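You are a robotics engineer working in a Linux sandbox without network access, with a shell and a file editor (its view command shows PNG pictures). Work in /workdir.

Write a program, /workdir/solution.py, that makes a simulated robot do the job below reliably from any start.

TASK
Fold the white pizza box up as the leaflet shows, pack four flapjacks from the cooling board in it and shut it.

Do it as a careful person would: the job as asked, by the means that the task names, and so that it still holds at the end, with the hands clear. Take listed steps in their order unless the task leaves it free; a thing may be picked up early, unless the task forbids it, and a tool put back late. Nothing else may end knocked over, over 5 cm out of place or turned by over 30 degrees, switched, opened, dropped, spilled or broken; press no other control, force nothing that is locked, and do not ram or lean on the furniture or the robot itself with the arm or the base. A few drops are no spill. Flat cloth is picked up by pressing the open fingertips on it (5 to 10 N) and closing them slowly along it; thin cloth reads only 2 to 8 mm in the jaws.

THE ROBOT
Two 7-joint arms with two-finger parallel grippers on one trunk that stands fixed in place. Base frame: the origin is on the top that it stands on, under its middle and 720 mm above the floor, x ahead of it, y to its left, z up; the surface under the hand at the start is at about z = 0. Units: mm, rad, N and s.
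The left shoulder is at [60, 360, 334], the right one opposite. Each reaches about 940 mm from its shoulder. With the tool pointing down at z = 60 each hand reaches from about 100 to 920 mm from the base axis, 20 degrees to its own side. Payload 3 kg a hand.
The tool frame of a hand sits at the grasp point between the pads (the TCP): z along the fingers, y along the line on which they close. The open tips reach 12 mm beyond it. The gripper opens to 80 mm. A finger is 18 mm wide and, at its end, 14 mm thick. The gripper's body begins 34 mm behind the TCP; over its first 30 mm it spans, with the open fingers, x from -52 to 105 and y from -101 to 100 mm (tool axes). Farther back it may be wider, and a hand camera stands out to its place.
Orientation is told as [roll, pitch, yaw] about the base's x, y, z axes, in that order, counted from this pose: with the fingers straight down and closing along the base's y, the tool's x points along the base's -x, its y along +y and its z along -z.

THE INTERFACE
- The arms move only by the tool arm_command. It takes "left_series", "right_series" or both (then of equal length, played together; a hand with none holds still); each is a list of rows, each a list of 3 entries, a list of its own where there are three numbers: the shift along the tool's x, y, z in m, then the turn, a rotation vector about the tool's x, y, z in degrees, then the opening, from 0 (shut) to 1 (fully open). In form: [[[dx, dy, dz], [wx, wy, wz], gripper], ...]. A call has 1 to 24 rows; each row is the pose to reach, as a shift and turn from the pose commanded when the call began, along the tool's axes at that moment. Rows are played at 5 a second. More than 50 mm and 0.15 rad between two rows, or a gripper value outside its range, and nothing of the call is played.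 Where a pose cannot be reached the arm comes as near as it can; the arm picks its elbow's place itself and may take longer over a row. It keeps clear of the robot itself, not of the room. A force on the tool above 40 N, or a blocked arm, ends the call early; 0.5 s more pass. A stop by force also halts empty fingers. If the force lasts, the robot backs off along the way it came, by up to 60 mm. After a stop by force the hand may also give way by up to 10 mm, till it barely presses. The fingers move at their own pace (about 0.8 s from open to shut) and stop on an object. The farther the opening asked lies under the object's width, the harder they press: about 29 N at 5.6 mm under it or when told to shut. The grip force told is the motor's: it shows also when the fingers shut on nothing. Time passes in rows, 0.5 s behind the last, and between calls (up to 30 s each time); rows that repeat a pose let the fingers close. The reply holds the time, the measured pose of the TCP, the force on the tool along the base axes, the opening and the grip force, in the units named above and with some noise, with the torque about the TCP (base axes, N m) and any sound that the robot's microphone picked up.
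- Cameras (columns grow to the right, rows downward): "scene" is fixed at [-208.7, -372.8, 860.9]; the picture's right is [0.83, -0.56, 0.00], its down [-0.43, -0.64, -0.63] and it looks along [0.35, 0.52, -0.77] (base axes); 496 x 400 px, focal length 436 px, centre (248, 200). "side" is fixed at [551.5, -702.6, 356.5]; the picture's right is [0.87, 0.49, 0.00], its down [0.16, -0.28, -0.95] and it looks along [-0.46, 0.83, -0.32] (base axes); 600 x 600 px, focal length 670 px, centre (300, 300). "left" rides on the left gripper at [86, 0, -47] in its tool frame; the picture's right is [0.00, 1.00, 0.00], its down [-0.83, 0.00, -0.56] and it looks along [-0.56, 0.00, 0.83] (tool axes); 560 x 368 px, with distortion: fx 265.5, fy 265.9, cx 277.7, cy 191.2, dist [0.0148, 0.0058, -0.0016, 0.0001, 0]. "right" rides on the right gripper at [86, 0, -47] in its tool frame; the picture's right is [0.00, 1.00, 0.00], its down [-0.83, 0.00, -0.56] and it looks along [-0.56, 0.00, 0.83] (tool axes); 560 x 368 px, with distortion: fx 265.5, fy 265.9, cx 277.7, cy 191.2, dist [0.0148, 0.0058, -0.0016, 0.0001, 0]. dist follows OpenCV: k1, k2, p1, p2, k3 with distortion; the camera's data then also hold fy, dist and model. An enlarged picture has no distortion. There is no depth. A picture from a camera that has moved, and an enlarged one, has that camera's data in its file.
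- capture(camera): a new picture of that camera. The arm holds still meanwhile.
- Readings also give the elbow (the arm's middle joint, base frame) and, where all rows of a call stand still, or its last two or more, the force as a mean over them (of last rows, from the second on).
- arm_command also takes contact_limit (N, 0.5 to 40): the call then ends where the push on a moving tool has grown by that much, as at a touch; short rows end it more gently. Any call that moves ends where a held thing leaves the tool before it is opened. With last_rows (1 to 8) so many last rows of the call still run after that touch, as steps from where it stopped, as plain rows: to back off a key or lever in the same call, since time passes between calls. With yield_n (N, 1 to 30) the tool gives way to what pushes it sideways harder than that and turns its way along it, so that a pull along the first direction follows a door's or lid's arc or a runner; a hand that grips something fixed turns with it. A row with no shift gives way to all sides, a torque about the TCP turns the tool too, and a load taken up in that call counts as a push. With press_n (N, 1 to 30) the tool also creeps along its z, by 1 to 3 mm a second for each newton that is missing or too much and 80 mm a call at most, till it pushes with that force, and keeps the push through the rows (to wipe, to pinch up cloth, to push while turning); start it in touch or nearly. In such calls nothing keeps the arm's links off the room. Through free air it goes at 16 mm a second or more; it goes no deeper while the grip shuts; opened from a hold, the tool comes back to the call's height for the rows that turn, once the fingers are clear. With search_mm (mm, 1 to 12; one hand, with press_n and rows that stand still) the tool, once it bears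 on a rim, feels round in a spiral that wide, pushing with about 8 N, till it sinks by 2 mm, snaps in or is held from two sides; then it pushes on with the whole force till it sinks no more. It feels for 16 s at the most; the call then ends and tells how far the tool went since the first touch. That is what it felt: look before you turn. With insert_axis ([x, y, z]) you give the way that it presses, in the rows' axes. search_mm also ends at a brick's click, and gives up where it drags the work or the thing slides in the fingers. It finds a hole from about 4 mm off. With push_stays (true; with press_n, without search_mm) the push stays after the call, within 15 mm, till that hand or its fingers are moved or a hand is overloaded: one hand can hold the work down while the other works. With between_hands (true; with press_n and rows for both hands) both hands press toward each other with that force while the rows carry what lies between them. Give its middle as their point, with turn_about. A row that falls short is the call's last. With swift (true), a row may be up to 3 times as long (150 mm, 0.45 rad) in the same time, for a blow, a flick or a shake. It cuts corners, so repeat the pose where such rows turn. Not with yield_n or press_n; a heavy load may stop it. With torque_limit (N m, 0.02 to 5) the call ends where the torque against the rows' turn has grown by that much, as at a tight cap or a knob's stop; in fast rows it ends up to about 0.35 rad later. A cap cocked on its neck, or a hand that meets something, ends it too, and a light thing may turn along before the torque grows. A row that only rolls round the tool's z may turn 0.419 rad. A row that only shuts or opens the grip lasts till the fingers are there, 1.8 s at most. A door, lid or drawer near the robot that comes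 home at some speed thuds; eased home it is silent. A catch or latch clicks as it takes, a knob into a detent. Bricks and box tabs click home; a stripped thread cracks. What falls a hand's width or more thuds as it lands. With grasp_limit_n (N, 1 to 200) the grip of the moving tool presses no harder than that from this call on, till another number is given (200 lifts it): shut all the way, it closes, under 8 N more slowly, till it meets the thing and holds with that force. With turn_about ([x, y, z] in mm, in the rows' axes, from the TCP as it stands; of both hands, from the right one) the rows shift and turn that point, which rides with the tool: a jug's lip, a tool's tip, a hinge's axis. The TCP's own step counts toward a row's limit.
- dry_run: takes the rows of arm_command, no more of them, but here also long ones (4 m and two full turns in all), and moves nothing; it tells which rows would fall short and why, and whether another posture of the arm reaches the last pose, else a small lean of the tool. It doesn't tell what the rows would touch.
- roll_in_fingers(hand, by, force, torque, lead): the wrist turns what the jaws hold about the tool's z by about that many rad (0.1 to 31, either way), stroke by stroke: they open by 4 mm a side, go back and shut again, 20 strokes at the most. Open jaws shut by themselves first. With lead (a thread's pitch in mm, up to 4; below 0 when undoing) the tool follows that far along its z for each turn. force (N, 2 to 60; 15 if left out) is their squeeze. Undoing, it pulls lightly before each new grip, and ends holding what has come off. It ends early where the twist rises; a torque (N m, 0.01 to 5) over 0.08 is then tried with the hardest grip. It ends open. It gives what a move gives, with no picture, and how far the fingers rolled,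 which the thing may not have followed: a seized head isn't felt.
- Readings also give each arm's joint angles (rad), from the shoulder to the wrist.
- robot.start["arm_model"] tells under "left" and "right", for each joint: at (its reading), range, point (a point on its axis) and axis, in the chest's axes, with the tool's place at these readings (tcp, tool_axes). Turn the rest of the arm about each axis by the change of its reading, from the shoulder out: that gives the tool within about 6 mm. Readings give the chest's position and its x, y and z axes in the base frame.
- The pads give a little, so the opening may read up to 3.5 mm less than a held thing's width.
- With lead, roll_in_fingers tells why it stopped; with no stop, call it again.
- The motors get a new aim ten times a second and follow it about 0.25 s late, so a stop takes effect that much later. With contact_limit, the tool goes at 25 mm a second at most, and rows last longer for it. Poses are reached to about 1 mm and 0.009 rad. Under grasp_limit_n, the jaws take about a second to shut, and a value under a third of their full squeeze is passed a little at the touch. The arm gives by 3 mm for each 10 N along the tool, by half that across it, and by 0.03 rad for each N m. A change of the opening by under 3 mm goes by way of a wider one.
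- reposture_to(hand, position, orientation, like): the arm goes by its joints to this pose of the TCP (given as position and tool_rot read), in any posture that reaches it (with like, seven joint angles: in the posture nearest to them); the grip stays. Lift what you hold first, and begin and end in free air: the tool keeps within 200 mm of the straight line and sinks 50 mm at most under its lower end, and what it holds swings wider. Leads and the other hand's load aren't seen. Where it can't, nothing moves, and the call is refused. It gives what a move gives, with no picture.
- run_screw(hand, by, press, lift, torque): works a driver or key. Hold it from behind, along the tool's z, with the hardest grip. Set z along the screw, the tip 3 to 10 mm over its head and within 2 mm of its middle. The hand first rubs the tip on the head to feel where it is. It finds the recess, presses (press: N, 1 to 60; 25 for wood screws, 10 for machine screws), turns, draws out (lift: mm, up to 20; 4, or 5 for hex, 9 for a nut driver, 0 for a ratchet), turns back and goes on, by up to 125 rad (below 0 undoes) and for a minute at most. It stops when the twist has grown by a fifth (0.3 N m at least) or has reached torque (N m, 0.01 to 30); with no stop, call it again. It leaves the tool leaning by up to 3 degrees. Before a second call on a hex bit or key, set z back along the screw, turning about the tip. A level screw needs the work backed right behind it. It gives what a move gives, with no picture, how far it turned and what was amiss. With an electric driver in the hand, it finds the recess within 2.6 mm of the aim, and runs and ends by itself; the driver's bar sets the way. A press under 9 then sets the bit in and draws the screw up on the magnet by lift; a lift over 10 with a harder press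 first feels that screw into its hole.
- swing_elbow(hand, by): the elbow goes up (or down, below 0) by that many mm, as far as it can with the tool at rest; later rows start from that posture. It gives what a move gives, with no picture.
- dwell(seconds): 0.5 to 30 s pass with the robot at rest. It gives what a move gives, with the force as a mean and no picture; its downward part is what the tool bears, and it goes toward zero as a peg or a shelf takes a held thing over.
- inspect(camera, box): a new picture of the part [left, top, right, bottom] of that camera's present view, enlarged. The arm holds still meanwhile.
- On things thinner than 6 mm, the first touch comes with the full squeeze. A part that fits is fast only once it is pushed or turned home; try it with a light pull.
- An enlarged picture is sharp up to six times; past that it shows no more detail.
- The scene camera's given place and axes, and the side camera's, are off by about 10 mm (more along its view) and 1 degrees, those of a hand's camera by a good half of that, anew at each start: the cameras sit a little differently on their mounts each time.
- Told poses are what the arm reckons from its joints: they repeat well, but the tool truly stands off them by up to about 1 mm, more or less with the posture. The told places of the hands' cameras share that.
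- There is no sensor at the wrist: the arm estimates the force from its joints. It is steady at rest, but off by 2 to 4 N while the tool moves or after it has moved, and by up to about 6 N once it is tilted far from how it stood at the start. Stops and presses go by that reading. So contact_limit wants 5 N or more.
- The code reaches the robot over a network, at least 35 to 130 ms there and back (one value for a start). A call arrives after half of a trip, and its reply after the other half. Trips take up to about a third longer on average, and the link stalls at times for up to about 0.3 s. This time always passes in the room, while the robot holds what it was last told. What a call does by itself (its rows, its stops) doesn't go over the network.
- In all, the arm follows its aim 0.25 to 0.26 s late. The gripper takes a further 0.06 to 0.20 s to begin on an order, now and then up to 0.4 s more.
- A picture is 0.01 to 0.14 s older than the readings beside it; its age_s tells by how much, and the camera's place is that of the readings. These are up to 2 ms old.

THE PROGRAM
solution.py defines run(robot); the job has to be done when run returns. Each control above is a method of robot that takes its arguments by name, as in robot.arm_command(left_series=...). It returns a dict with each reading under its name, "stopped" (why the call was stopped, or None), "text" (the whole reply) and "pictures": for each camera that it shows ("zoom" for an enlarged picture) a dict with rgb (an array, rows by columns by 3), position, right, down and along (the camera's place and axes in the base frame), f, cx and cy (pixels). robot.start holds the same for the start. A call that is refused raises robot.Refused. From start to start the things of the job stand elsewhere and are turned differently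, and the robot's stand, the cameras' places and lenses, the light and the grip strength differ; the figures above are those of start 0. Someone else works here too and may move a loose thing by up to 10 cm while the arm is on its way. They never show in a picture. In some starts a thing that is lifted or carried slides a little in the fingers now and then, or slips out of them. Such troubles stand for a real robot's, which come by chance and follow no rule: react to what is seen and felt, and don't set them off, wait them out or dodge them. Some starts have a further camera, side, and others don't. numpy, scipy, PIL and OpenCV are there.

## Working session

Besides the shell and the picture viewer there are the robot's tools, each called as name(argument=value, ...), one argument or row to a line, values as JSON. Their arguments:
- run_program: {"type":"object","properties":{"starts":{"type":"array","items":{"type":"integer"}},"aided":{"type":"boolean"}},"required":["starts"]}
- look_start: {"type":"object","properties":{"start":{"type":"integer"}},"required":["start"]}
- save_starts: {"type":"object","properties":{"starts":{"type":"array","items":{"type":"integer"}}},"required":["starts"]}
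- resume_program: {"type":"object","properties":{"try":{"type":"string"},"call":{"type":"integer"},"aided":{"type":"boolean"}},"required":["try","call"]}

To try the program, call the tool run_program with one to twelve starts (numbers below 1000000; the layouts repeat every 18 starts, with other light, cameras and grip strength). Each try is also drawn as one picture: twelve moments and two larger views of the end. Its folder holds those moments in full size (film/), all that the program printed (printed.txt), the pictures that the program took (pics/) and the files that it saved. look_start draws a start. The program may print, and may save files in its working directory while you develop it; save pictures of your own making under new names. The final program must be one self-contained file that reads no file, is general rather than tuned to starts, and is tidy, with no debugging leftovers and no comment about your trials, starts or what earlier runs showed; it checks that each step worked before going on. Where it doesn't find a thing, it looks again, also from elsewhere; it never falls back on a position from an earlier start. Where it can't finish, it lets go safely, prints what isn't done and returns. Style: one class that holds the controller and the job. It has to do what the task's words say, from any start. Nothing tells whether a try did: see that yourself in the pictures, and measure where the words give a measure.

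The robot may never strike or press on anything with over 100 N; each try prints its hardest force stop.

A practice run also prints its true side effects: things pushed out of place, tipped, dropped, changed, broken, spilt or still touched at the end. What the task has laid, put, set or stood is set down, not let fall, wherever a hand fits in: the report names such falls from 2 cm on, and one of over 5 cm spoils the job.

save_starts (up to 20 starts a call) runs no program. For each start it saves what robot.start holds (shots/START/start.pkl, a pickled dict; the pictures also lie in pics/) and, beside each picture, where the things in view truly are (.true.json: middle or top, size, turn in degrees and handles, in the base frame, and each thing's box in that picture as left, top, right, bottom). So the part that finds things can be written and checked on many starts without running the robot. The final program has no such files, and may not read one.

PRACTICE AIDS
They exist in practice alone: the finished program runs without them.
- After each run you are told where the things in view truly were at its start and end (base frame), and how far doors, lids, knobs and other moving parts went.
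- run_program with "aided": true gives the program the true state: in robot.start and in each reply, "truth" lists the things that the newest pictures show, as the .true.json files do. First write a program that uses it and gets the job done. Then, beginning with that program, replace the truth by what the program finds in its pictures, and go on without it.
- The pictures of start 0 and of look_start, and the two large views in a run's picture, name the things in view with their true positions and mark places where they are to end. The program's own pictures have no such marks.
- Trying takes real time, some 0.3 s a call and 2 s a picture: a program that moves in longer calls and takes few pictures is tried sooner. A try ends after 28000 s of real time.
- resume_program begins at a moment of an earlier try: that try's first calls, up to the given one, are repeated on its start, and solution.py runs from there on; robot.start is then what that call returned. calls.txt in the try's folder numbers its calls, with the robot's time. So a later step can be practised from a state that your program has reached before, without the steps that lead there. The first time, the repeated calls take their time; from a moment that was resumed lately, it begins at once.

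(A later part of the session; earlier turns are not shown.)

```bash
cd /workdir/dev; cat parts/40_fold.py parts/45_lid.py
```

```text
    # ---- folding ----

    def draw_blank(self):
        """Hook two fingertips into the floor's slots and draw the blank to the work place."""
        axes = tool(0, -35)
        edge = axes @ vec(-TIP_X, 0, TIP_Z)
        self.to("right", vec(-80, 0, CARD + 3) - edge, axes, speed=100)
        self.settle("right", 1)
        top = self.touch("right", (0, 0, -8))
        if top is None:
            raise Trouble("the fingers didn't meet the blank")
        self.table = top[2] + edge[2] - CARD
        self.by("right", (7, 0, -2.2), speed=8)
        self.by("right", (0, 0, -1.3), rest=1)
        self.set_box(*WORK_PLACE, 0.0)
        for v in (6, -6, 0):
            self.to("right", (-73 - edge[0], v, top[2] - 3.5), axes, speed=40, rest=1)
        self.play()
        self.by("right", (-3, 0, 10), speed=50)
        self.to("right", (30, 0, 120))
        self.play()

    def hold(self, hand, u, v, axes, posture, push=28.0):
        """Press the card to the table with two open fingertips, and keep pressing."""
        low = TIP_Z * -axes[2, 2] + TIP_X * abs(axes[2, 0]) + CARD
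        self.to(hand, (u, v, 90), axes, jaw=64)
        self.posture(hand, (u, v, 80), axes, posture)
        self.to(hand, (u, v, low + 3), speed=120, rest=1)
        self.to(hand, (u, v, low - 1), speed=5)
        self.play()
        self.to(hand, rest=4)
        self.play(press_n=push, push_stays=True)

    def let_go(self, hand, height=70.0):
        """End a press and lift the hand."""
        self.by(hand, (0, 0, height), rest=1)
        self.play()
        self.aim[hand] = self.pose(hand)

    def meets_edge(self, hand, out):
        """Play the queued push; tell whether the card's edge pushes back along `out`."""
        free = self.force(hand)
        self.play()
        return (self.force(hand) - free) @ vec(*out) > 6

    def fold_over(self, hand, u):
        """Lift the side next to that hand by its edge, and bend it so far over that it springs back to upright."""
        sign = SIDE[hand]

        def corner(reach, z, lean=0.0, **how):
            axes = tool(-90 * sign, lean)
            self.to(hand, vec(u, sign * (SIDE_V + reach), z + self.table) - axes @ vec(-TIP_X, 0, TIP_Z), axes, **how)

        corner(WALL + 6, 78, jaw=0)
        self.posture(hand, (u, sign * (SIDE_V + WALL + 6 + TIP_X), 80), tool(-90 * sign), "side")
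        self.way_out[hand] = 0, (0, 12 * sign, 5)
        corner(WALL + 5, 3, speed=100, rest=1)
        corner(WALL + 4, 0.7, speed=5)
        self.settle(hand, 1)
        corner(WALL - 6, 0.7, speed=12)
        if not self.meets_edge(hand, (0, sign, 0)) and not self.again:
            raise Trouble("the finger missed the side's edge")
        for angle in range(8, 57, 8):
            corner((WALL - 6) * cos(angle), 0.6 + (WALL - 5) * sin(angle))
        self.to(hand, rest=3)
        self.play()
        corner(WALL - 4, 0.8 * WALL, speed=60)
        corner(WALL + 4, 0.5 * WALL)
        corner(WALL + 4, 3, rest=1)
        corner(WALL - 4, 3, speed=15)
        self.play()
        for angle in range(20, 51, 5):
            corner(WALL * cos(angle) - 2, max(3, WALL * sin(angle) - 8.5))
        for angle in range(54, 159, 3):
            lean, arm = np.clip(angle - 60, 0, 10), WALL - 9
            if angle + lean < 90:
                corner(WALL * cos(angle) + 1.5 * sin(angle) - 10 * sin(lean), WALL * sin(angle) - 8.5, lean)
            else:
                corner(arm * cos(angle) + 1.5 * sin(angle), 1.5 + arm * sin(angle) - 1.5 * cos(angle), lean)
        self.wait(12)
        corner(-0.3 * WALL, WALL - 6, 10, speed=40)
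        corner(4, WALL - 2, 10, speed=40)
        corner(20, 50)
        self.play()

    def sweep_ear(self, hand, end, sign, most=150):
        """Sweep the ear at that end (+1 back, -1 front) and side inward, well past square."""
        axes, side = tool(90 + 90 * end), 87.0

        def finger(angle, z, gap=0.0, **how):
            along = vec(end * cos(angle), -sign * sin(angle), 0)
            normal = vec(end * sin(angle), sign * cos(angle), 0)
            jaw = np.interp(angle, (0, 60), (80, 50))
            height = np.interp(angle, (70, 110), (35, 19))
            hinge = vec(end * EAR_U, sign * (SIDE_V + height * cos(side)), z + TIP_Z)
            off = CARD / 2 + gap + TIP_X * abs(normal[0]) + TIP_Y / 2 * abs(normal[1])
            self.to(hand, hinge + 30 * along + off * normal - vec(0, sign * (jaw + TIP_Y) / 2, 0), axes,
                    jaw=jaw, **how)

        finger(-35, 50, gap=4, rest=1)
        finger(-35, 16, gap=4, speed=100, rest=1)
        for angle in np.linspace(-35, most, 21):
            finger(angle, np.interp(angle, (30, 120), (16, 23)))
        self.to(hand, rest=5)
        self.play()
        for angle in range(most - 15, 59, -15):
            finger(angle, np.interp(angle, (60, most), (17, 23)))
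        finger(55, 55, speed=100)
        self.play()

    def roll_front(self):
        """Crease the wall top, raise the front wall, roll the inner wall over it, and end with both in the jaws."""
        hand = "left"

        def back(u, z, v, jaw=0.0, **how):
            axes = tool(-90)
            self.to(hand, vec(u, v, z + self.table) - axes @ vec(0, jaw / 2 + TIP_Y, TIP_Z), axes, jaw=jaw, **how)

        back(-END_U - 55, 150, 70, speed=250)
        back(-END_U - 86, 60, 0)
        self.posture(hand, (-END_U - 86 - TIP_Y, 0, 60), tool(-90), "rolls")
        self.way_out[hand] = 0, (-10, 0, 5)
        back(-END_U - 85, 3, 0, speed=100, rest=1)
        back(-END_U - 84, 0.6, 0, speed=5)
        self.settle(hand, 1)
        back(-END_U - 74, 0.6, 0, speed=12)
        if not self.meets_edge(hand, (-1, 0, 0)):
            raise Trouble("the finger missed the inner wall's edge")
        hinge = self.place(hand)[0] + TIP_Y + 42
        for angle in range(0, 66, 5):
            arm = np.interp(angle, (0, 20), (37.5, 39.5))
            back(hinge - arm * cos(angle), 0.5 + (arm - 1) * sin(angle), 0)
        self.to(hand, rest=3)
        self.play()
        back(-END_U - 66, 42, 0, speed=40)
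        back(-END_U - 86, 34, 0, speed=60)
        back(-END_U - 86, 6, 0, rest=1)
        back(-END_U - 72, 6, 0, speed=25)
        self.play()
        for angle in range(15, 91, 5):
            back(-END_U - 73 * cos(angle), 75 * sin(angle) - 9, np.clip((angle - 60) * 1.5, 0, 44), np.clip((angle - 60) * 1.2, 0, 34))
        self.play()
        self.way_out[hand] = 80, (0, 0, 20)
        for angle in range(10, 91, 10):
            reach = np.interp(angle, (60, 90), (36, 44))
            back(-END_U + reach * sin(angle) - 1.5 * cos(angle), 39.5 + reach * cos(angle) + 1.5 * sin(angle), 44,
                 np.interp(angle, (30, 90), (34, 46)), speed=25)
        self.play()
        for part in ((10, 20), (30, 40), (50, 60)):
            for angle in part:
                reach = np.interp(angle, (0, 60), (25, 33))
                pad = -75.5 + reach * cos(angle) + 1.5 * sin(angle)
                back(pad + TIP_Y, 39.3 - reach * sin(angle) + 1.5 * cos(angle), 44,
                     pad - np.interp(angle, (0, 25, 55), (-97, -90, -83.5)), speed=15)
            self.play()
        back(-62 + TIP_Y, 12, 44, 21, speed=10)
        self.play()
        back(-72 + TIP_Y, 14, 44, 10, speed=8)
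        self.pinch(hand, "the rolled wall", 7, 12)

    def click_tabs(self):
        """Press on the rolled wall, which the left jaws guide, until its tabs click into the slots."""
        self.to("right", (100, -60, 110), tool(180), jaw=0)
        self.to("right", (90, -100, 110), tool(90, 12))
        self.posture("right", (60, -100, 110), tool(90, 12), "holds side")
        try:
            self.to("right", (-78, -100, 90))
            self.posture("right", (-78, -80, 80), tool(90, 12), "clicks")
            self.to("right", (-78, -64, 60))
            self.play()
            for push, jaw in ((20, 11), (26, 12), (28, 13), (24, 15)):
                self.to("right", rest=7)
                self.play(press_n=push, push_stays=True)
                self.to("left", jaw=jaw, rest=4)
                self.pinch("left", "the rolled wall", 7, 12)
                if self.clicks >= 2:
                    return
            raise Trouble("the tabs didn't click")
        finally:
            self.let_go("right", 60)
            self.to("right", (70, -110, 110))
            self.posture("right", (110, -90, 110), tool(100), "turns")

    def grip_front(self, height=24.0):
        """Take the rolled front wall in the left jaws, unless they have it."""
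        if self.place("left")[2] > 60:
            self.to("right", (60, -110, 230), tool(90))
            self.play()
            self.to("left", (-78, 44, 110), tool(-90), jaw=24)
            self.posture("left", (-78, 44, 90), tool(-90), "rolls")
            self.to("left", (-78, 44, height), speed=80, rest=1)
        self.way_out["left"] = 24, (0, 0, 20)
        self.pinch("left", "the front wall", 7, 12)

    def slide_box(self, x, y, yaw=0.0):
        """Slide the box over the table by the left hand's grip on it."""
        point, axes = self.aim["left"]
        point, axes = self.axes.T @ (point - self.origin), self.axes.T @ axes
        self.set_box(x, y, yaw)
        self.to("left", point, axes, speed=50, rest=1)
        self.play()

    def square_up(self):
        """Bring a half folded box back to the work place if it has strayed."""
        if np.linalg.norm(self.origin[:2] - WORK_PLACE) < 9 and abs(self.yaw) < 3.5:
            return
        if "side" not in self.shape:
            self.lay_out()
            return
        self.to("right", (120, -70, 200), tool(90))
        self.play()
        self.to("left", (-8, SIDE_V + 2, 130), tool(0), jaw=40)
        self.posture("left", (-8, SIDE_V + 2, 110), tool(0), "holds front")
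        self.way_out["left"] = 40, (0, 0, 20)
        self.to("left", (-8, SIDE_V + 2, 34), speed=80, rest=1)
        self.pinch("left", "the side", 1, 5)
        self.slide_box(*WORK_PLACE)
        self.to("left", jaw=40, rest=3)
        self.survey()

    def raise_lid(self):
        """Tip the box so that a finger gets under the lid's wing, and swing the lid and the back wall up by it."""
        axes, foot = tool(90, 28), vec(-END_U, 0, 0)
        grip, grip_axes = self.aim["left"]
        grip, grip_axes = self.axes.T @ (grip - self.origin), self.axes.T @ grip_axes

        def corner(point, **how):
            self.to("right", vec(*point) - axes @ vec(-TIP_X, TIP_Y, TIP_Z), axes, **how)

        def tip_box(angle):
            self.to("left", foot + rot("y", -angle) @ (grip - foot), rot("y", -angle) @ grip_axes)

        def swing(total):
            corner(lid_point(0.6 * total, 0.4 * total, 108, -CARD / 2) + vec(0, -87, 0))

        self.way_out["right"] = 0, (0, -40, 0)
        corner((228, -125, 70), jaw=0)
        corner((228, -115, 14), speed=100)
        self.play()
        for angle in range(2, 13, 2):
            tip_box(angle)
        self.to("left", rest=2)
        self.play()
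        corner((228, -87, 14), speed=50)
        self.play()
        for angle in range(10, -1, -2):
            tip_box(angle)
        self.play()
        for total in range(15, 121, 5):
            self.origin = self.origin + 1.5 * self.axes[:, 0]
            tip_box(0)
            swing(total)
            if total % 25 == 0:
                self.play()
        self.wait(10)
        for total in range(110, 49, -10):
            swing(total)
        self.by("right", (0, -35, 0))
        self.play()
        self.shape.update(back=LID_UP[0], lid=LID_UP[1])

    def turn_wing(self, sign):
        """Pinch a wing of the standing lid from above and turn it in, while the lid leans back."""
        def pose(angle, lid=LID_BACK, above=0.0, **how):
            wing = rot("z", sign * angle)
            point = lid_point(*lid, 134) + vec(0, sign * WING_V, 0) + rot("y", 90 - sum(lid)) @ wing @ vec(0, sign * 23, 0)
            tilt = rot("y", 90 - sum(LID_BACK))
            self.to("right", point + above * tilt[:, 2], tilt @ wing @ tool(90, -sign * 14), **how)

        first = 25 if self.again else 0
        self.way_out["right"] = 40, (25, 0, 70)
        pose(first, LID_UP, 80, jaw=80)
        pose(first, LID_UP, speed=120)
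        pose(first, jaw=20, speed=100, rest=1)
        self.pinch("right", "the wing", 1, 5)
        for angle in range(first + 7, 98, 5):
            pose(angle)
        self.wait(10)
        self.check_grip("right", "the wing", 1, 5)
        for angle in range(90, 54, -5):
            pose(angle)
        self.to("right", jaw=10, rest=3)
        pose(55, above=80, speed=100)
        self.by("right", (10, 0, 30))
        self.play()

    def bend_flap(self):
        """Pinch the flap from above and bend it in, while the lid leans far back."""
        def pose(angle, lid, above=0.0, **how):
            point = lid_point(*lid, LID) + rot("y", 90 - sum(lid) - angle) @ vec(0, -20, 26)
            tilt = rot("y", min(90 - sum(lid) - angle, 90 - sum(LID_BACK)))
            self.to("right", point + above * tilt[:, 2], tilt @ tool(90), **how)

        self.way_out["right"] = 50, (0, 0, 70)
        pose(0, LID_UP, 50, jaw=80)
        pose(0, LID_UP, speed=120)
        pose(0, LID_BACK, jaw=20, speed=100, rest=2)
        self.pinch("right", "the flap", 1, 5)
        for angle in range(5, 106, 5):
            pose(angle, LID_BACK + min(1, angle / 80) * (vec(*LID_OPEN) - LID_BACK))
        self.wait(10)
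        self.check_grip("right", "the flap", 1, 5)
        for angle in range(100, 59, -5):
            pose(angle, LID_OPEN)
        self.to("right", jaw=30, rest=3)
        self.by("right", (0, 0, 80), speed=80)
        self.by("right", (-60, 0, 70))
        self.play()
```

```bash
cd /workdir/dev; cat parts/50_pack.py parts/55_shut.py parts/60_job.py; cat mk.sh harness.py 2>/dev/null
```

```text
    # ---- packing ----

    def park_left(self):
        """Let go of the front wall, and turn the left shoulder away from the cooling board."""
        self.to("left", jaw=24, rest=3)
        self.by("left", (0, 0, 60), speed=100)
        self.to_base("left", (280, 0, 250))
        self.to_base("left", (400, 0, 380), tool(-45))
        self.to_base("left", (520, 300, 400))
        self.to_base("left", LEFT_PARKS, DOWN)
        self.posture_base("left", LEFT_PARKS, DOWN, "parks")

    def fetch_left(self):
        """Bring the left hand back from where it parks."""
        self.posture_base("left", LEFT_PARKS, DOWN, "returns")
        self.to_base("left", (480, 320, 400))
        self.to_base("left", (330, 200, 350))
        self.to_base("left", LEFT_WAITS, tool(-45))
        self.play()

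    def next_cake(self):
        """Look over the cooling board, and give the flapjack that is easiest to reach."""
        for point in ((200, 110, 190), (230, 60, 260), (250, 130, 300)):
            self.to_base("right", point, tool(90, -10), jaw=80)
            self.look()
            cakes = self.find_cakes(BOARD, (140, 180), 170, 6)
            if cakes:
                return min(cakes, key=lambda cake: cake[1] - 3 * cake[0])
        raise Trouble("no flapjack is in sight")

    def pick(self, aside):
        """Take a flapjack from the board, `aside` from its middle; give the lean that the hand needed."""
        cake = self.next_cake()
        self.to_base("right", (225, 70, 130), tool(90))
        self.posture_base("right", (225, 70, 120), tool(90), "packs")
        for _ in range(3):
            grip = cake[:3] + (0, 0, GRIP_Z) + rot("z", cake[3]) @ aside
            # Far to the left, the hand has to lean away from the left shoulder.
            lean = np.clip(grip[1] - np.interp(grip[0], (100, 150, 200), (202, 228, 260)), 0, 25)
            self.to_base("right", (max(grip[0], 190), grip[1], 100), tool(90 + cake[3], lean))
            self.to_base("right", grip + (0, 0, 45))
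            self.look()
            seen = self.find_cakes(cake[2], cake, 24, 1)
            if not seen:
                raise Trouble("the flapjack is no longer where it was seen")
            moved, cake = seen[0][:3] - cake[:3], seen[0]
            if np.linalg.norm(moved) < 5:
                break
        self.to_base("right", grip, speed=80, rest=1)
        self.pinch("right", "the flapjack", 42, 56, grasp_limit_n=4.5)
        self.to_base("right", (*grip[:2], GRIP_Z + 38), speed=60, rest=1)
        self.play()
        self.to_base("right", (max(grip[0], 190), grip[1], GRIP_Z + 38), speed=120)
        self.to_base("right", (215, 40, GRIP_Z + 38), speed=120)
        self.play()
        return lean

    def put(self, point, lean):
        """Carry the flapjack low over the side, and set it down on the floor."""
        tilt = max(0, lean - 10)
        high, low = GRIP_Z + 48 + 35 * sin(tilt), CARD + GRIP_Z + 0.8 + 35 * sin(tilt)
        self.to("right", (0, 125, high), tool(90, lean - tilt), speed=120)
        self.play()
        self.check_grip("right", "the flapjack", 42, 56)
        self.look()
        self.to("right", point + (0, 0, high), speed=80)
        self.look()
        self.to("right", point + (0, 0, low + 11), speed=60)
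        self.to("right", point + (0, 0, low), speed=12, rest=1)
        self.play()
        self.to("right", jaw=self.width("right") + 7.5)
        self.play(grasp_limit_n=200)
        self.by("right", (0, 0, 45), speed=80)
        self.play()

    def nudge(self, u, v, goal):
        """Push a flapjack in the box forward from u to the goal, with the back of a finger."""
        self.to("right", (u + 48, v, 60), tool(90))
        self.to("right", jaw=0, rest=4)
        self.to("right", (u + 48, v, 20), speed=80)
        self.to("right", (goal + CAKE[0] / 2 + TIP_Y, v, 20), speed=20, rest=1)
        self.by("right", (5, 0, 0))
        self.by("right", (0, 0, 45))
        self.play()
    # ---- shutting ----

    def push_lid_up(self):
        """Push the lid up from behind, against the left hand, until the back wall has stood upright."""
        axes = tool(180, 32)

        def corner(point, **how):
            self.to("right", vec(*point) + (0, -15, 0) - axes @ vec(-TIP_X, 0, TIP_Z), axes, **how)

        self.to("right", (130, -60, 260), tool(120), jaw=0)
        self.posture("right", (210, -30, 250), tool(170, 10), "holds back")
        self.way_out["right"] = 0, (40, 0, 90)
        corner((265, 0, 190))
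        corner((265, 0, 80), speed=120)
        for total in range(35, 116, 5):
            corner(lid_point(0.75 * total, 0.25 * total, 142, -CARD / 2), speed=80)
        self.wait(10)
        for total in range(110, 49, -10):
            corner(lid_point(0.75 * total, 0.25 * total, 142, -CARD / 2))
        self.by("right", (25, 0, 120))
        self.play()
        self.shape.update(back=LID_UP[0], lid=LID_UP[1])

    def draw_lid_down(self):
        """Squeeze both wings in, and draw the lid forward and down by them until they are between the sides."""
        def pose(hand, wall, lid, v, depth=20.0, rise=0.0):
            sign = SIDE[hand]
            axes = tool(-60, 6) if sign > 0 else rot("y", np.interp(wall + lid, (80, 140), (0, 14))) @ tool(80, 6)
            corner = lid_point(wall, lid, 128, depth) + vec(0, sign * v, rise)
            return corner - axes @ vec(-TIP_X, -sign * TIP_Y, TIP_Z), axes

        def both(*where, **how):
            for hand in SIDE:
                self.to(hand, *pose(hand, *where), **how)

        self.to("right", (60, -110, 240), tool(90), jaw=0)
        for hand in ("right", "left"):
            self.to(hand, *pose(hand, *LID_UP, 104, -6, 80), jaw=0)
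            self.posture(hand, *pose(hand, *LID_UP, 104, -6, 70), "shuts")
            self.way_out[hand] = 0, (0, 35 * SIDE[hand], 20)
        both(*LID_UP, 104, -6, speed=100)
        both(*LID_UP, 84, -6, speed=50)
        both(57, 13, 84, 10, speed=50)
        both(70, 15, 84, 15, speed=50, rest=1)
        self.play()
        both(70, 15, 72.5, speed=20, rest=1)
        self.play()
        for total in range(88, 161, 3):
            wall = np.interp(total, (85, 100, 115), (70, 82, 90))
            both(wall, total - wall, 72.5)
            if total % 12 == 4:
                self.play()
        self.wait(10)
        for hand, sign in SIDE.items():
            self.by(hand, (0, sign * 8, 0), speed=10)
            self.by(hand, (0, sign * 25, 0), speed=60)
            self.by(hand, (30, 0, 90))
        self.play()

    def tuck_flap(self):
        """Back the box with the right hand; the left presses the lid down and steers the flap in."""
        def back(u, z=31.0, **how):
            axes = tool(180, 24)
            self.to("right", vec(u, -5, z) - axes @ vec(-TIP_X, 0, TIP_Z), axes, **how)

        def front(u, z, **how):
            axes = rot("y", -5) @ tool(-76, 10)
            self.to("left", vec(u, 22, z) - axes @ vec(-TIP_X, -40, TIP_Z), axes, **how)

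        self.way_out = {"right": (80, (20, 0, 70)), "left": (80, (-10, 0, 70))}
        self.to("right", (130, -60, 200), tool(120, 10))
        back(105, 110, jaw=80)
        back(98, speed=100)
        self.play()
        front(-96, 150, jaw=80)
        front(-96, 102, speed=80)
        self.play()
        back(83, speed=20)
        self.play()
        for z in np.linspace(102, 60, 16):
            self.origin = self.origin - self.axes[:, 0]
            back(83)
            front(-96, z)
        self.play()
        front(-94, 68, speed=40)
        for angle in range(60, -1, -10):
            front(-67 - 21 * sin(angle) - 1.5 * cos(angle), 75 - 21 * cos(angle) + 1.5 * sin(angle), speed=15)
        self.play()
        front(-69, 46, speed=8, rest=1)
        self.play()
        front(-80, 62, speed=50)
        self.play()
        self.to("left", (-58, 32, 76), tool(-76, 10), jaw=0, speed=50, rest=2)
        self.play()
        self.to("left", (-58, 32, 56), speed=10, rest=1)
        self.play()
        self.touch("left", (0, 0, -4), limit=6)
        self.wait(10)
        self.by("left", (0, 0, 80), speed=80)
        self.by("right", (15, 0, 0), speed=50)
        self.by("right", (0, 0, 80))
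        self.play()

    # ---- the steps ----

    def lay_out(self):
        self.find_blank()
        self.draw_blank()
        self.survey()
        if np.linalg.norm(self.origin[:2] - WORK_PLACE) > 9 or abs(self.yaw) > 3.5:
            raise Trouble("the blank didn't follow the fingers")

    def fold_left_side(self):
        self.square_up()
        x, y, z = self.pose("left")[0]
        if y > LEFT_WAITS[1] + 50:
            self.to_base("left", (x - 20, y, max(z, 350)), DOWN)
            self.to_base("left", (330, 200, 350))
            self.to_base("left", LEFT_WAITS, tool(-45))
        self.to("right", (120, -50, 140), tool(90))
        self.posture("right", (120, -50, 140), tool(90), "turns")
        self.hold("right", 22, -50, tool(90, 12), "side")
        self.fold_over("left", -30)
        self.let_go("right", 50)
        self.check_side(1, (88, 0))

    def fold_right_side(self):
        self.square_up()
        self.to("right", (120, -50, 140), tool(90))
        self.to("right", (70, -130, 90))
        self.play()
        self.hold("left", 10, 38, tool(-90, 12), "holds side")
        self.fold_over("right", 50)
        self.let_go("left")
        self.check_side(-1, (88, 88))

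    def check_side(self, sign, angles):
        self.shape["side"] = angles
        self.survey()
        if not self.bare((-70, 87 * sign, WALL), (70, 87 * sign, WALL)):
            raise Trouble("the side doesn't stand")

    def fold_ears(self):
        self.square_up()
        out = {end: [sign for sign in (1, -1) if not (self.again and self.ear_is_in(end, sign))] for end in (1, -1)}
        self.turn_right_hand()
        if out[1]:
            self.hold("left", -100, 0, tool(0, 10), "holds front", 15)
            for sign in out[1]:
                self.sweep_ear("right", 1, sign)
            self.let_go("left", 60)
        if out[-1]:
            self.hold("right", 160, 0, tool(180), "holds back", 15)
            self.to("left", (-100, 0, 90), tool(0))
            self.posture("left", (-100, 0, 80), tool(0), "holds front")
            for sign in out[-1]:
                self.sweep_ear("left", -1, sign)
            self.let_go("right")
        self.shape.update({"side": 85, "back ear": 80, "front ear": 80})
        self.survey()
        if not all(self.ear_is_in(end, sign) for end in (1, -1) for sign in (1, -1)):
            raise Trouble("an ear still stands out")

    def turn_right_hand(self):
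        """Bring the right hand over the back wall, with its jaws across the box."""
        self.to("right", (120, -50, 140), tool(110))
        self.to("right", (115, -30, 110), tool(180))
        self.posture("right", (110, -30, 100), tool(180), "ears")

    def fold_front(self):
        self.square_up()
        self.turn_right_hand()
        self.hold("right", 57, -12, tool(180, 15), "holds back")
        self.roll_front()
        self.let_go("right", 80)
        self.click_tabs()
        self.shape.update({"side": 89, "front ear": 90, "front": 90, "top": 83, "inner": 97})
        self.to("left", jaw=16, rest=2)
        self.to("left", (-78, 44, 24), tool(-90), speed=20, rest=1)
        self.play()

    def stand_lid(self):
        self.grip_front()
        self.to("right", (200, -130, 110), tool(90, 10), jaw=0)
        self.play()
        self.slide_box(310, -100)
        self.raise_lid()
        self.to("right", (200, -120, 260), tool(90), jaw=80)
        self.posture("right", (205, -45, 275), tool(90), "wings")
        self.look()
        if not self.bare((190, -95, CARD), (250, -95, CARD)):
            raise Trouble("the lid still lies on the table")

    def fold_wing(self, sign):
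        self.over_lid(*((300, -160, -20) if sign > 0 else (312, -132, -5)))
        self.turn_wing(sign)
        self.shape["wing"] = (55 * (sign > 0), 55)

    def fold_flap(self):
        self.over_lid(300, -160, -20)
        self.bend_flap()
        self.shape.update(back=LID_OPEN[0], lid=LID_OPEN[1], flap=61)

    def over_lid(self, *place):
        """Hold the box at that place, with the right hand above its lid."""
        self.grip_front()
        if self.again:
            self.to("right", (180, -60, 280), tool(90))
            self.posture("right", (220, -50, 270), tool(90), "wings")
        self.slide_box(*place)

    def make_room(self):
        self.grip_front()
        self.slide_box(330, -110)
        self.park_left()
        self.to("right", (30, 20, 260), tool(90))
        self.survey()

    def pack(self, u, v):
        """Pack one flapjack; a front one is set down short of its place, where the fingers fit."""
        aside, first = vec(0, -11 * np.sign(v) * (u > 0), 0), max(u, -19)
        self.way_out["right"] = 60, (0, 0, 60)
        lean = self.pick(aside)
        self.put(vec(first, v, 0) + aside, lean)
        if first > u:
            self.nudge(first, v, u)
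        self.by("right", (0, 0, 60))
        self.survey()
        inside = [self.axes.T @ (cake[:3] - self.origin) for cake in self.find_cakes(CARD, self.origin, 60, 4)]
        if not any(np.abs(cake[:2] - (u, v)).max() < 8 for cake in inside):
            raise Trouble("the flapjack is not at its place")

    def lift_lid(self):
        if self.pose("left")[0][1] > LEFT_PARKS[1] - 50:
            self.fetch_left()
        self.grip_front(CARD + CAKE[2] + TIP_Z + 3)
        self.slide_box(222, -135)
        self.push_lid_up()
        self.to("right", (220, -130, 280), tool(90))
        self.play()
        self.slide_box(385, -170)
        self.to("left", jaw=24, rest=3)
        self.survey()

    def lower_lid(self):
        self.draw_lid_down()
        self.shape.update(back=90, lid=LID_AJAR, wing=86)
        self.survey()
        if not self.bare((125, 0, 0), (200, 0, 0)):
            self.shape.update(back=LID_UP[0], lid=40, wing=55)
            raise Trouble("the lid sprang back")
        self.check_wings()

    def check_wings(self):
        for sign in (1, -1):
            if not self.bare(*(lid_point(90, self.shape["lid"], height, 6) + (0, 90 * sign, 0) for height in (50, 125))):
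                raise Trouble("a wing is outside the box")

    def shut_lid(self):
        self.tuck_flap()
        self.shape.update(back=87, lid=93, flap=87)
        self.survey()
        self.check_wings()
        if not self.bare((-92, -45, WALL), (-92, 45, WALL)):
            raise Trouble("the flap is outside the box")

    # ---- the job ----

    def steps(self):
        return (("lay the blank out", self.lay_out),
                ("fold the left side up", self.fold_left_side),
                ("fold the right side up", self.fold_right_side),
                ("turn the ears in", self.fold_ears),
                ("roll the front wall and click its tabs", self.fold_front),
                ("stand the lid up", self.stand_lid),
                ("turn the right wing in", self.fold_wing, -1),
                ("turn the left wing in", self.fold_wing, 1),
                ("turn the flap in", self.fold_flap),
                ("set the box by the cooling board", self.make_room),
                ("pack the first flapjack", self.pack, -34.5, -26),
                ("pack the second flapjack", self.pack, -34.5, 26),
                ("pack the third flapjack", self.pack, 37, -26),
                ("pack the fourth flapjack", self.pack, 37, 26),
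                ("lift the lid", self.lift_lid),
                ("lower the lid with its wings inside", self.lower_lid),
                ("tuck the flap in and shut the lid", self.shut_lid))

    def back_off(self):
        """Let go, and draw the hands out of the card by the ways that the present step has noted."""
        for hand in SIDE:
            self.rows[hand], self.aim[hand] = [], self.pose(hand)
        for hand in ("right", "left"):
            jaw, shift = self.way_out.get(hand, (None, (0, 0, 10)))
            self.to(hand, jaw=jaw, rest=4)
            self.by(hand, shift, speed=50)
            self.play(may_stop=True, grasp_limit_n=200)

    def attempt(self, what, step, *values, tries=3):
        """Do a step; after a mishap, free the hands, look at the box and begin the step anew."""
        for count in range(tries):
            self.again, self.way_out = count > 0, {}
            try:
                if self.again and step != self.lay_out:
                    self.survey()
                step(*values)
                return True
            except (Trouble, self.robot.Refused) as trouble:
                print(f"{what}: {trouble}")
                self.back_off()
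        return False

    def run(self, first=0, last=None):
        steps = self.steps()
        for index, step in list(enumerate(steps))[first:last]:
            if not self.attempt(*step):
                print("Not done:", "; ".join(step[0] for step in steps[index:]))
                return
#!/bin/bash
# build a dev solution: parts + harness + test from stdin
cd /workdir; cat dev/parts/*.py dev/harness.py - > solution.py; python3 -m py_compile solution.py


# ================= dev harness =================
import pickle, re, sys, traceback
np.set_printoptions(precision=1,suppress=True,linewidth=200)
STD=re.compile(r'^(clock|(left|right)_(position|tool_rot|ft_force|torque|grip_width|grip_force|joint angles|elbow):|chest|(left|right) joints allow)')
class Spy:
    def __init__(s,robot): s.r=robot; s.start=robot.start; s.Refused=robot.Refused; s.n=0; s.hist=[]; s.seen={}; s.cakes=[]; s.job=None; s.last=robot.start; s.quiet=False
    def tr(s,r):
        o=[]
        for t in r.get('truth') or []:
            if t['name']=='white pizza box':
                x=np.array([*t['centre'],t['yaw']+90,t['tilt']])
                if np.abs(s.seen.get('box',x+9)-x).max()>1.1: o.append('BOX(%d,%d,%d y%d t%d)'%tuple(x)); s.seen['box']=x
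            elif 'now' in t and 'pizza' in t['name']:
                k=''.join(w[0] for w in t['name'][16:].split())
                if abs(s.seen.get(k,0)-t['now'])>0.9: o.append('%s=%.0f'%(k,t['now'])); s.seen[k]=t['now']
        for t in r.get('truth') or []:
            if t['name']=='flapjack':
                k=(*t['centre'],t['yaw'],t['tilt'])
                if not any(np.abs(np.subtract(k,q)).max()<1.1 for q in s.cakes):
                    s.cakes.append(k); j=s.job; o.append('cake(%d,%d,%d y%d t%d)'%(*(j.axes.T@(vec(*t['centre'])-j.origin)).round(),t['yaw']+90-j.yaw,t['tilt']))
        T={t['name'][16:]:t for t in r.get('truth') or [] if 'pizza' in t['name']}
        if 'lid' in T and 'back wall' not in T and '' in T:
            d=np.array(T['lid']['centre'])-T['lid']['pivot']; b=np.degrees(np.arctan2(d[2],d[0]))%360; b=(b if b<270 else b-360)-T['lid']['now']
            if abs(s.seen.get('bw',0)-b)>1.5: o.append('bw~%.0f'%b); s.seen['bw']=b
        return ' '.join(sorted(o))
    def __getattr__(s,name):
        def call(**kw):
            r=getattr(s.r,name)(**kw); s.n+=1; j=s.job
            s.last=r
            f=sys._getframe(1)
            while f.f_code.co_name in('play','settle','touch','posture','posture_base','wait','look','pinch','meets_edge'): f=f.f_back
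            s.hist.append({k:v for k,v in r.items() if k!='pictures'})
            if s.quiet: return r
            hs=[h for h in SIDE if h+'_series' in kw or kw.get('hand')==h or name=='dwell' or (getattr(j,'both',0) and name not in('capture','inspect'))]
            x=' / '.join(l for l in r['text'].split('\n') if not STD.match(l) and 'stops so far' not in l and 'mean force' not in l and 'still pressing' not in l) if hs else ''
            x=re.sub(r'stopped in row (\d+) .*as much as was asked.*?tool got',r'TOUCH\1',x).replace('out of reach, approached as far as the arm can','OOR')
            print(s.n,f.f_code.co_name[:11],'' if name=='arm_command' else name[:4],'t%.0f'%r.get('clock',0),*['%s%s F%s w%.1f'%(h[0].upper(),j.axes.T@(vec(*r[h+'_position'])-j.origin),(j.axes.T@vec(*r.get(h+'_mean force',r[h+'_ft_force']))).round().astype(int),r[h+'_grip_width']) for h in hs],s.tr(r),x)
            return r
        return call
SHARES=[]; _fit=fit
def fit(*a):
    r=_fit(*a); SHARES.append(r[2]); return r
class Dev(PizzaBoxJob):
    def __init__(s,robot):
        spy=Spy(robot); spy.job=s
        if 'left_position' not in spy.start: spy.start=pickle.load(open('/workdir/shots/0/start.pkl','rb'))
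        super().__init__(spy)
    def true_box(s):
        T={t['name']:t for t in s.robot.last.get('truth') or []}; t=T['white pizza box']; yaw=t['yaw']+90
        ys=[np.degrees(np.arctan2(u['axis'][1],u['axis'][0])) for n,u in T.items() if n[16:] in('back wall','lid','lid flap','left side','right side','front wall')]
        if ys: yaw+=np.mean([(y-yaw+45)%90-45 for y in ys])
        return t['centre'][0],t['centre'][1],yaw
    def setup(s,run,n=None):
        if hasattr(s,'fake'):
            import kin
            h=[x for x in pickle.load(open(f'/workdir/runs/{run}/hist.pkl','rb'))[:n] if 'left_joint angles' in x][-1]; f=s.robot.r
            for k in SIDE: f.q[k]=np.array(h[k+'_joint angles']); f.cmd[k]=kin.fk(k,f.q[k]); s.aim[k]=f.cmd[k]; f.w[k]=s.jaw[k]=h[k+'_grip_width']
            s.robot.last=h; f.box=s.true_box(); s.now=f.reply()
        s.frame()
    def look(s):
        if hasattr(s,'fake'): return s.play()
        p=super().look(); name=sys._getframe(1).f_code.co_name
        pickle.dump({**s.robot.last,'mount':s.mount,'shape':dict(s.shape),'box':(*s.origin[:2],s.yaw)},open('look_%03d_%s.pkl'%(s.robot.n,name),'wb')); return p
    def survey(s):
        o,y=s.origin,s.yaw; super().survey()
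        if hasattr(s,'fake'): return
        try: e=vec(*s.origin[:2],s.yaw)-s.true_box()
        except KeyError: e=''
        print('   survey at',vec(*s.origin[:2],s.yaw),'moved',vec(*(s.origin-o)[:2],s.yaw-y),'share %.2f'%SHARES[-1],'err',e)
    def find_cakes(s,foot,near,*a):
        c=super().find_cakes(foot,near,*a); print('   cakes',*[vec(*(s.axes.T@(k[:3]-s.origin))[:2],k[3]-s.yaw) if foot==CARD else k for k in c]); return c
    KEYS='aim jaw mount table shape clicks packed origin yaw axes picture'.split()
    def attempt(s,what,*a,**k):
        print('STEP',[t[0] for t in s.steps()].index(what),what,'after call',s.robot.n)
        if not hasattr(s,'fake'): s.mark()
        return super().attempt(what,*a,**k)
    def mark(s): pickle.dump({k:getattr(s,k) for k in s.KEYS}|{'now':{k:v for k,v in s.now.items() if k!='pictures'}},open('state_%d.pkl'%s.robot.n,'wb'))
    def load(s,run,n):
        s.__dict__.update(pickle.load(open(f'/workdir/runs/{run}/state_{n}.pkl','rb'))); s.robot.n=n
    def play(s,may_stop=False,**o):
        k=getattr(s,'chunk',0); n=max(map(len,s.rows.values()))
        if not k or o or n<=k or sys._getframe(1).f_code.co_name not in s.slow: return super().play(may_stop,**o)
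        R=s.rows
        for i in range(0,n,k):
            s.rows={h:r[i:i+k] for h,r in R.items()}
            if not super().play(may_stop): return False
        return True
    def frame(s): s.set_box(*s.true_box())
    def snap(s,cam,p=None,r=150):
        if p is None: return s.robot.capture(camera=cam)
        c=CAMS[cam]; d=s.origin+s.axes@vec(*p)-c['position']; z=d@c['along']; u=c['cx']+c['f']*(d@c['right'])/z; v=c['cy']+c['f']*(d@c['down'])/z; k=c['f']*r/z
        return s.robot.inspect(camera=cam,box=[int(max(0,u-k)),int(max(0,v-k)),int(min(2*c['cx'],u+k)),int(min(2*c['cy'],v+k))])
CAMS={'scene':dict(position=vec(-208.7,-372.8,860.9),right=vec(.83,-.56,0),down=vec(-.43,-.64,-.63),along=vec(.35,.52,-.77),f=436,cx=248,cy=200),
      'side':dict(position=vec(551.5,-702.6,356.5),right=vec(.87,.49,0),down=vec(.16,-.28,-.95),along=vec(-.46,.83,-.32),f=670,cx=300,cy=300)}
def run(robot):
    j=Dev(robot)
    try: test(j)
    except Exception: traceback.print_exc(limit=-2,file=sys.stdout)
    pickle.dump(j.robot.hist,open('hist.pkl','wb'))
    print(' '*3000)
```

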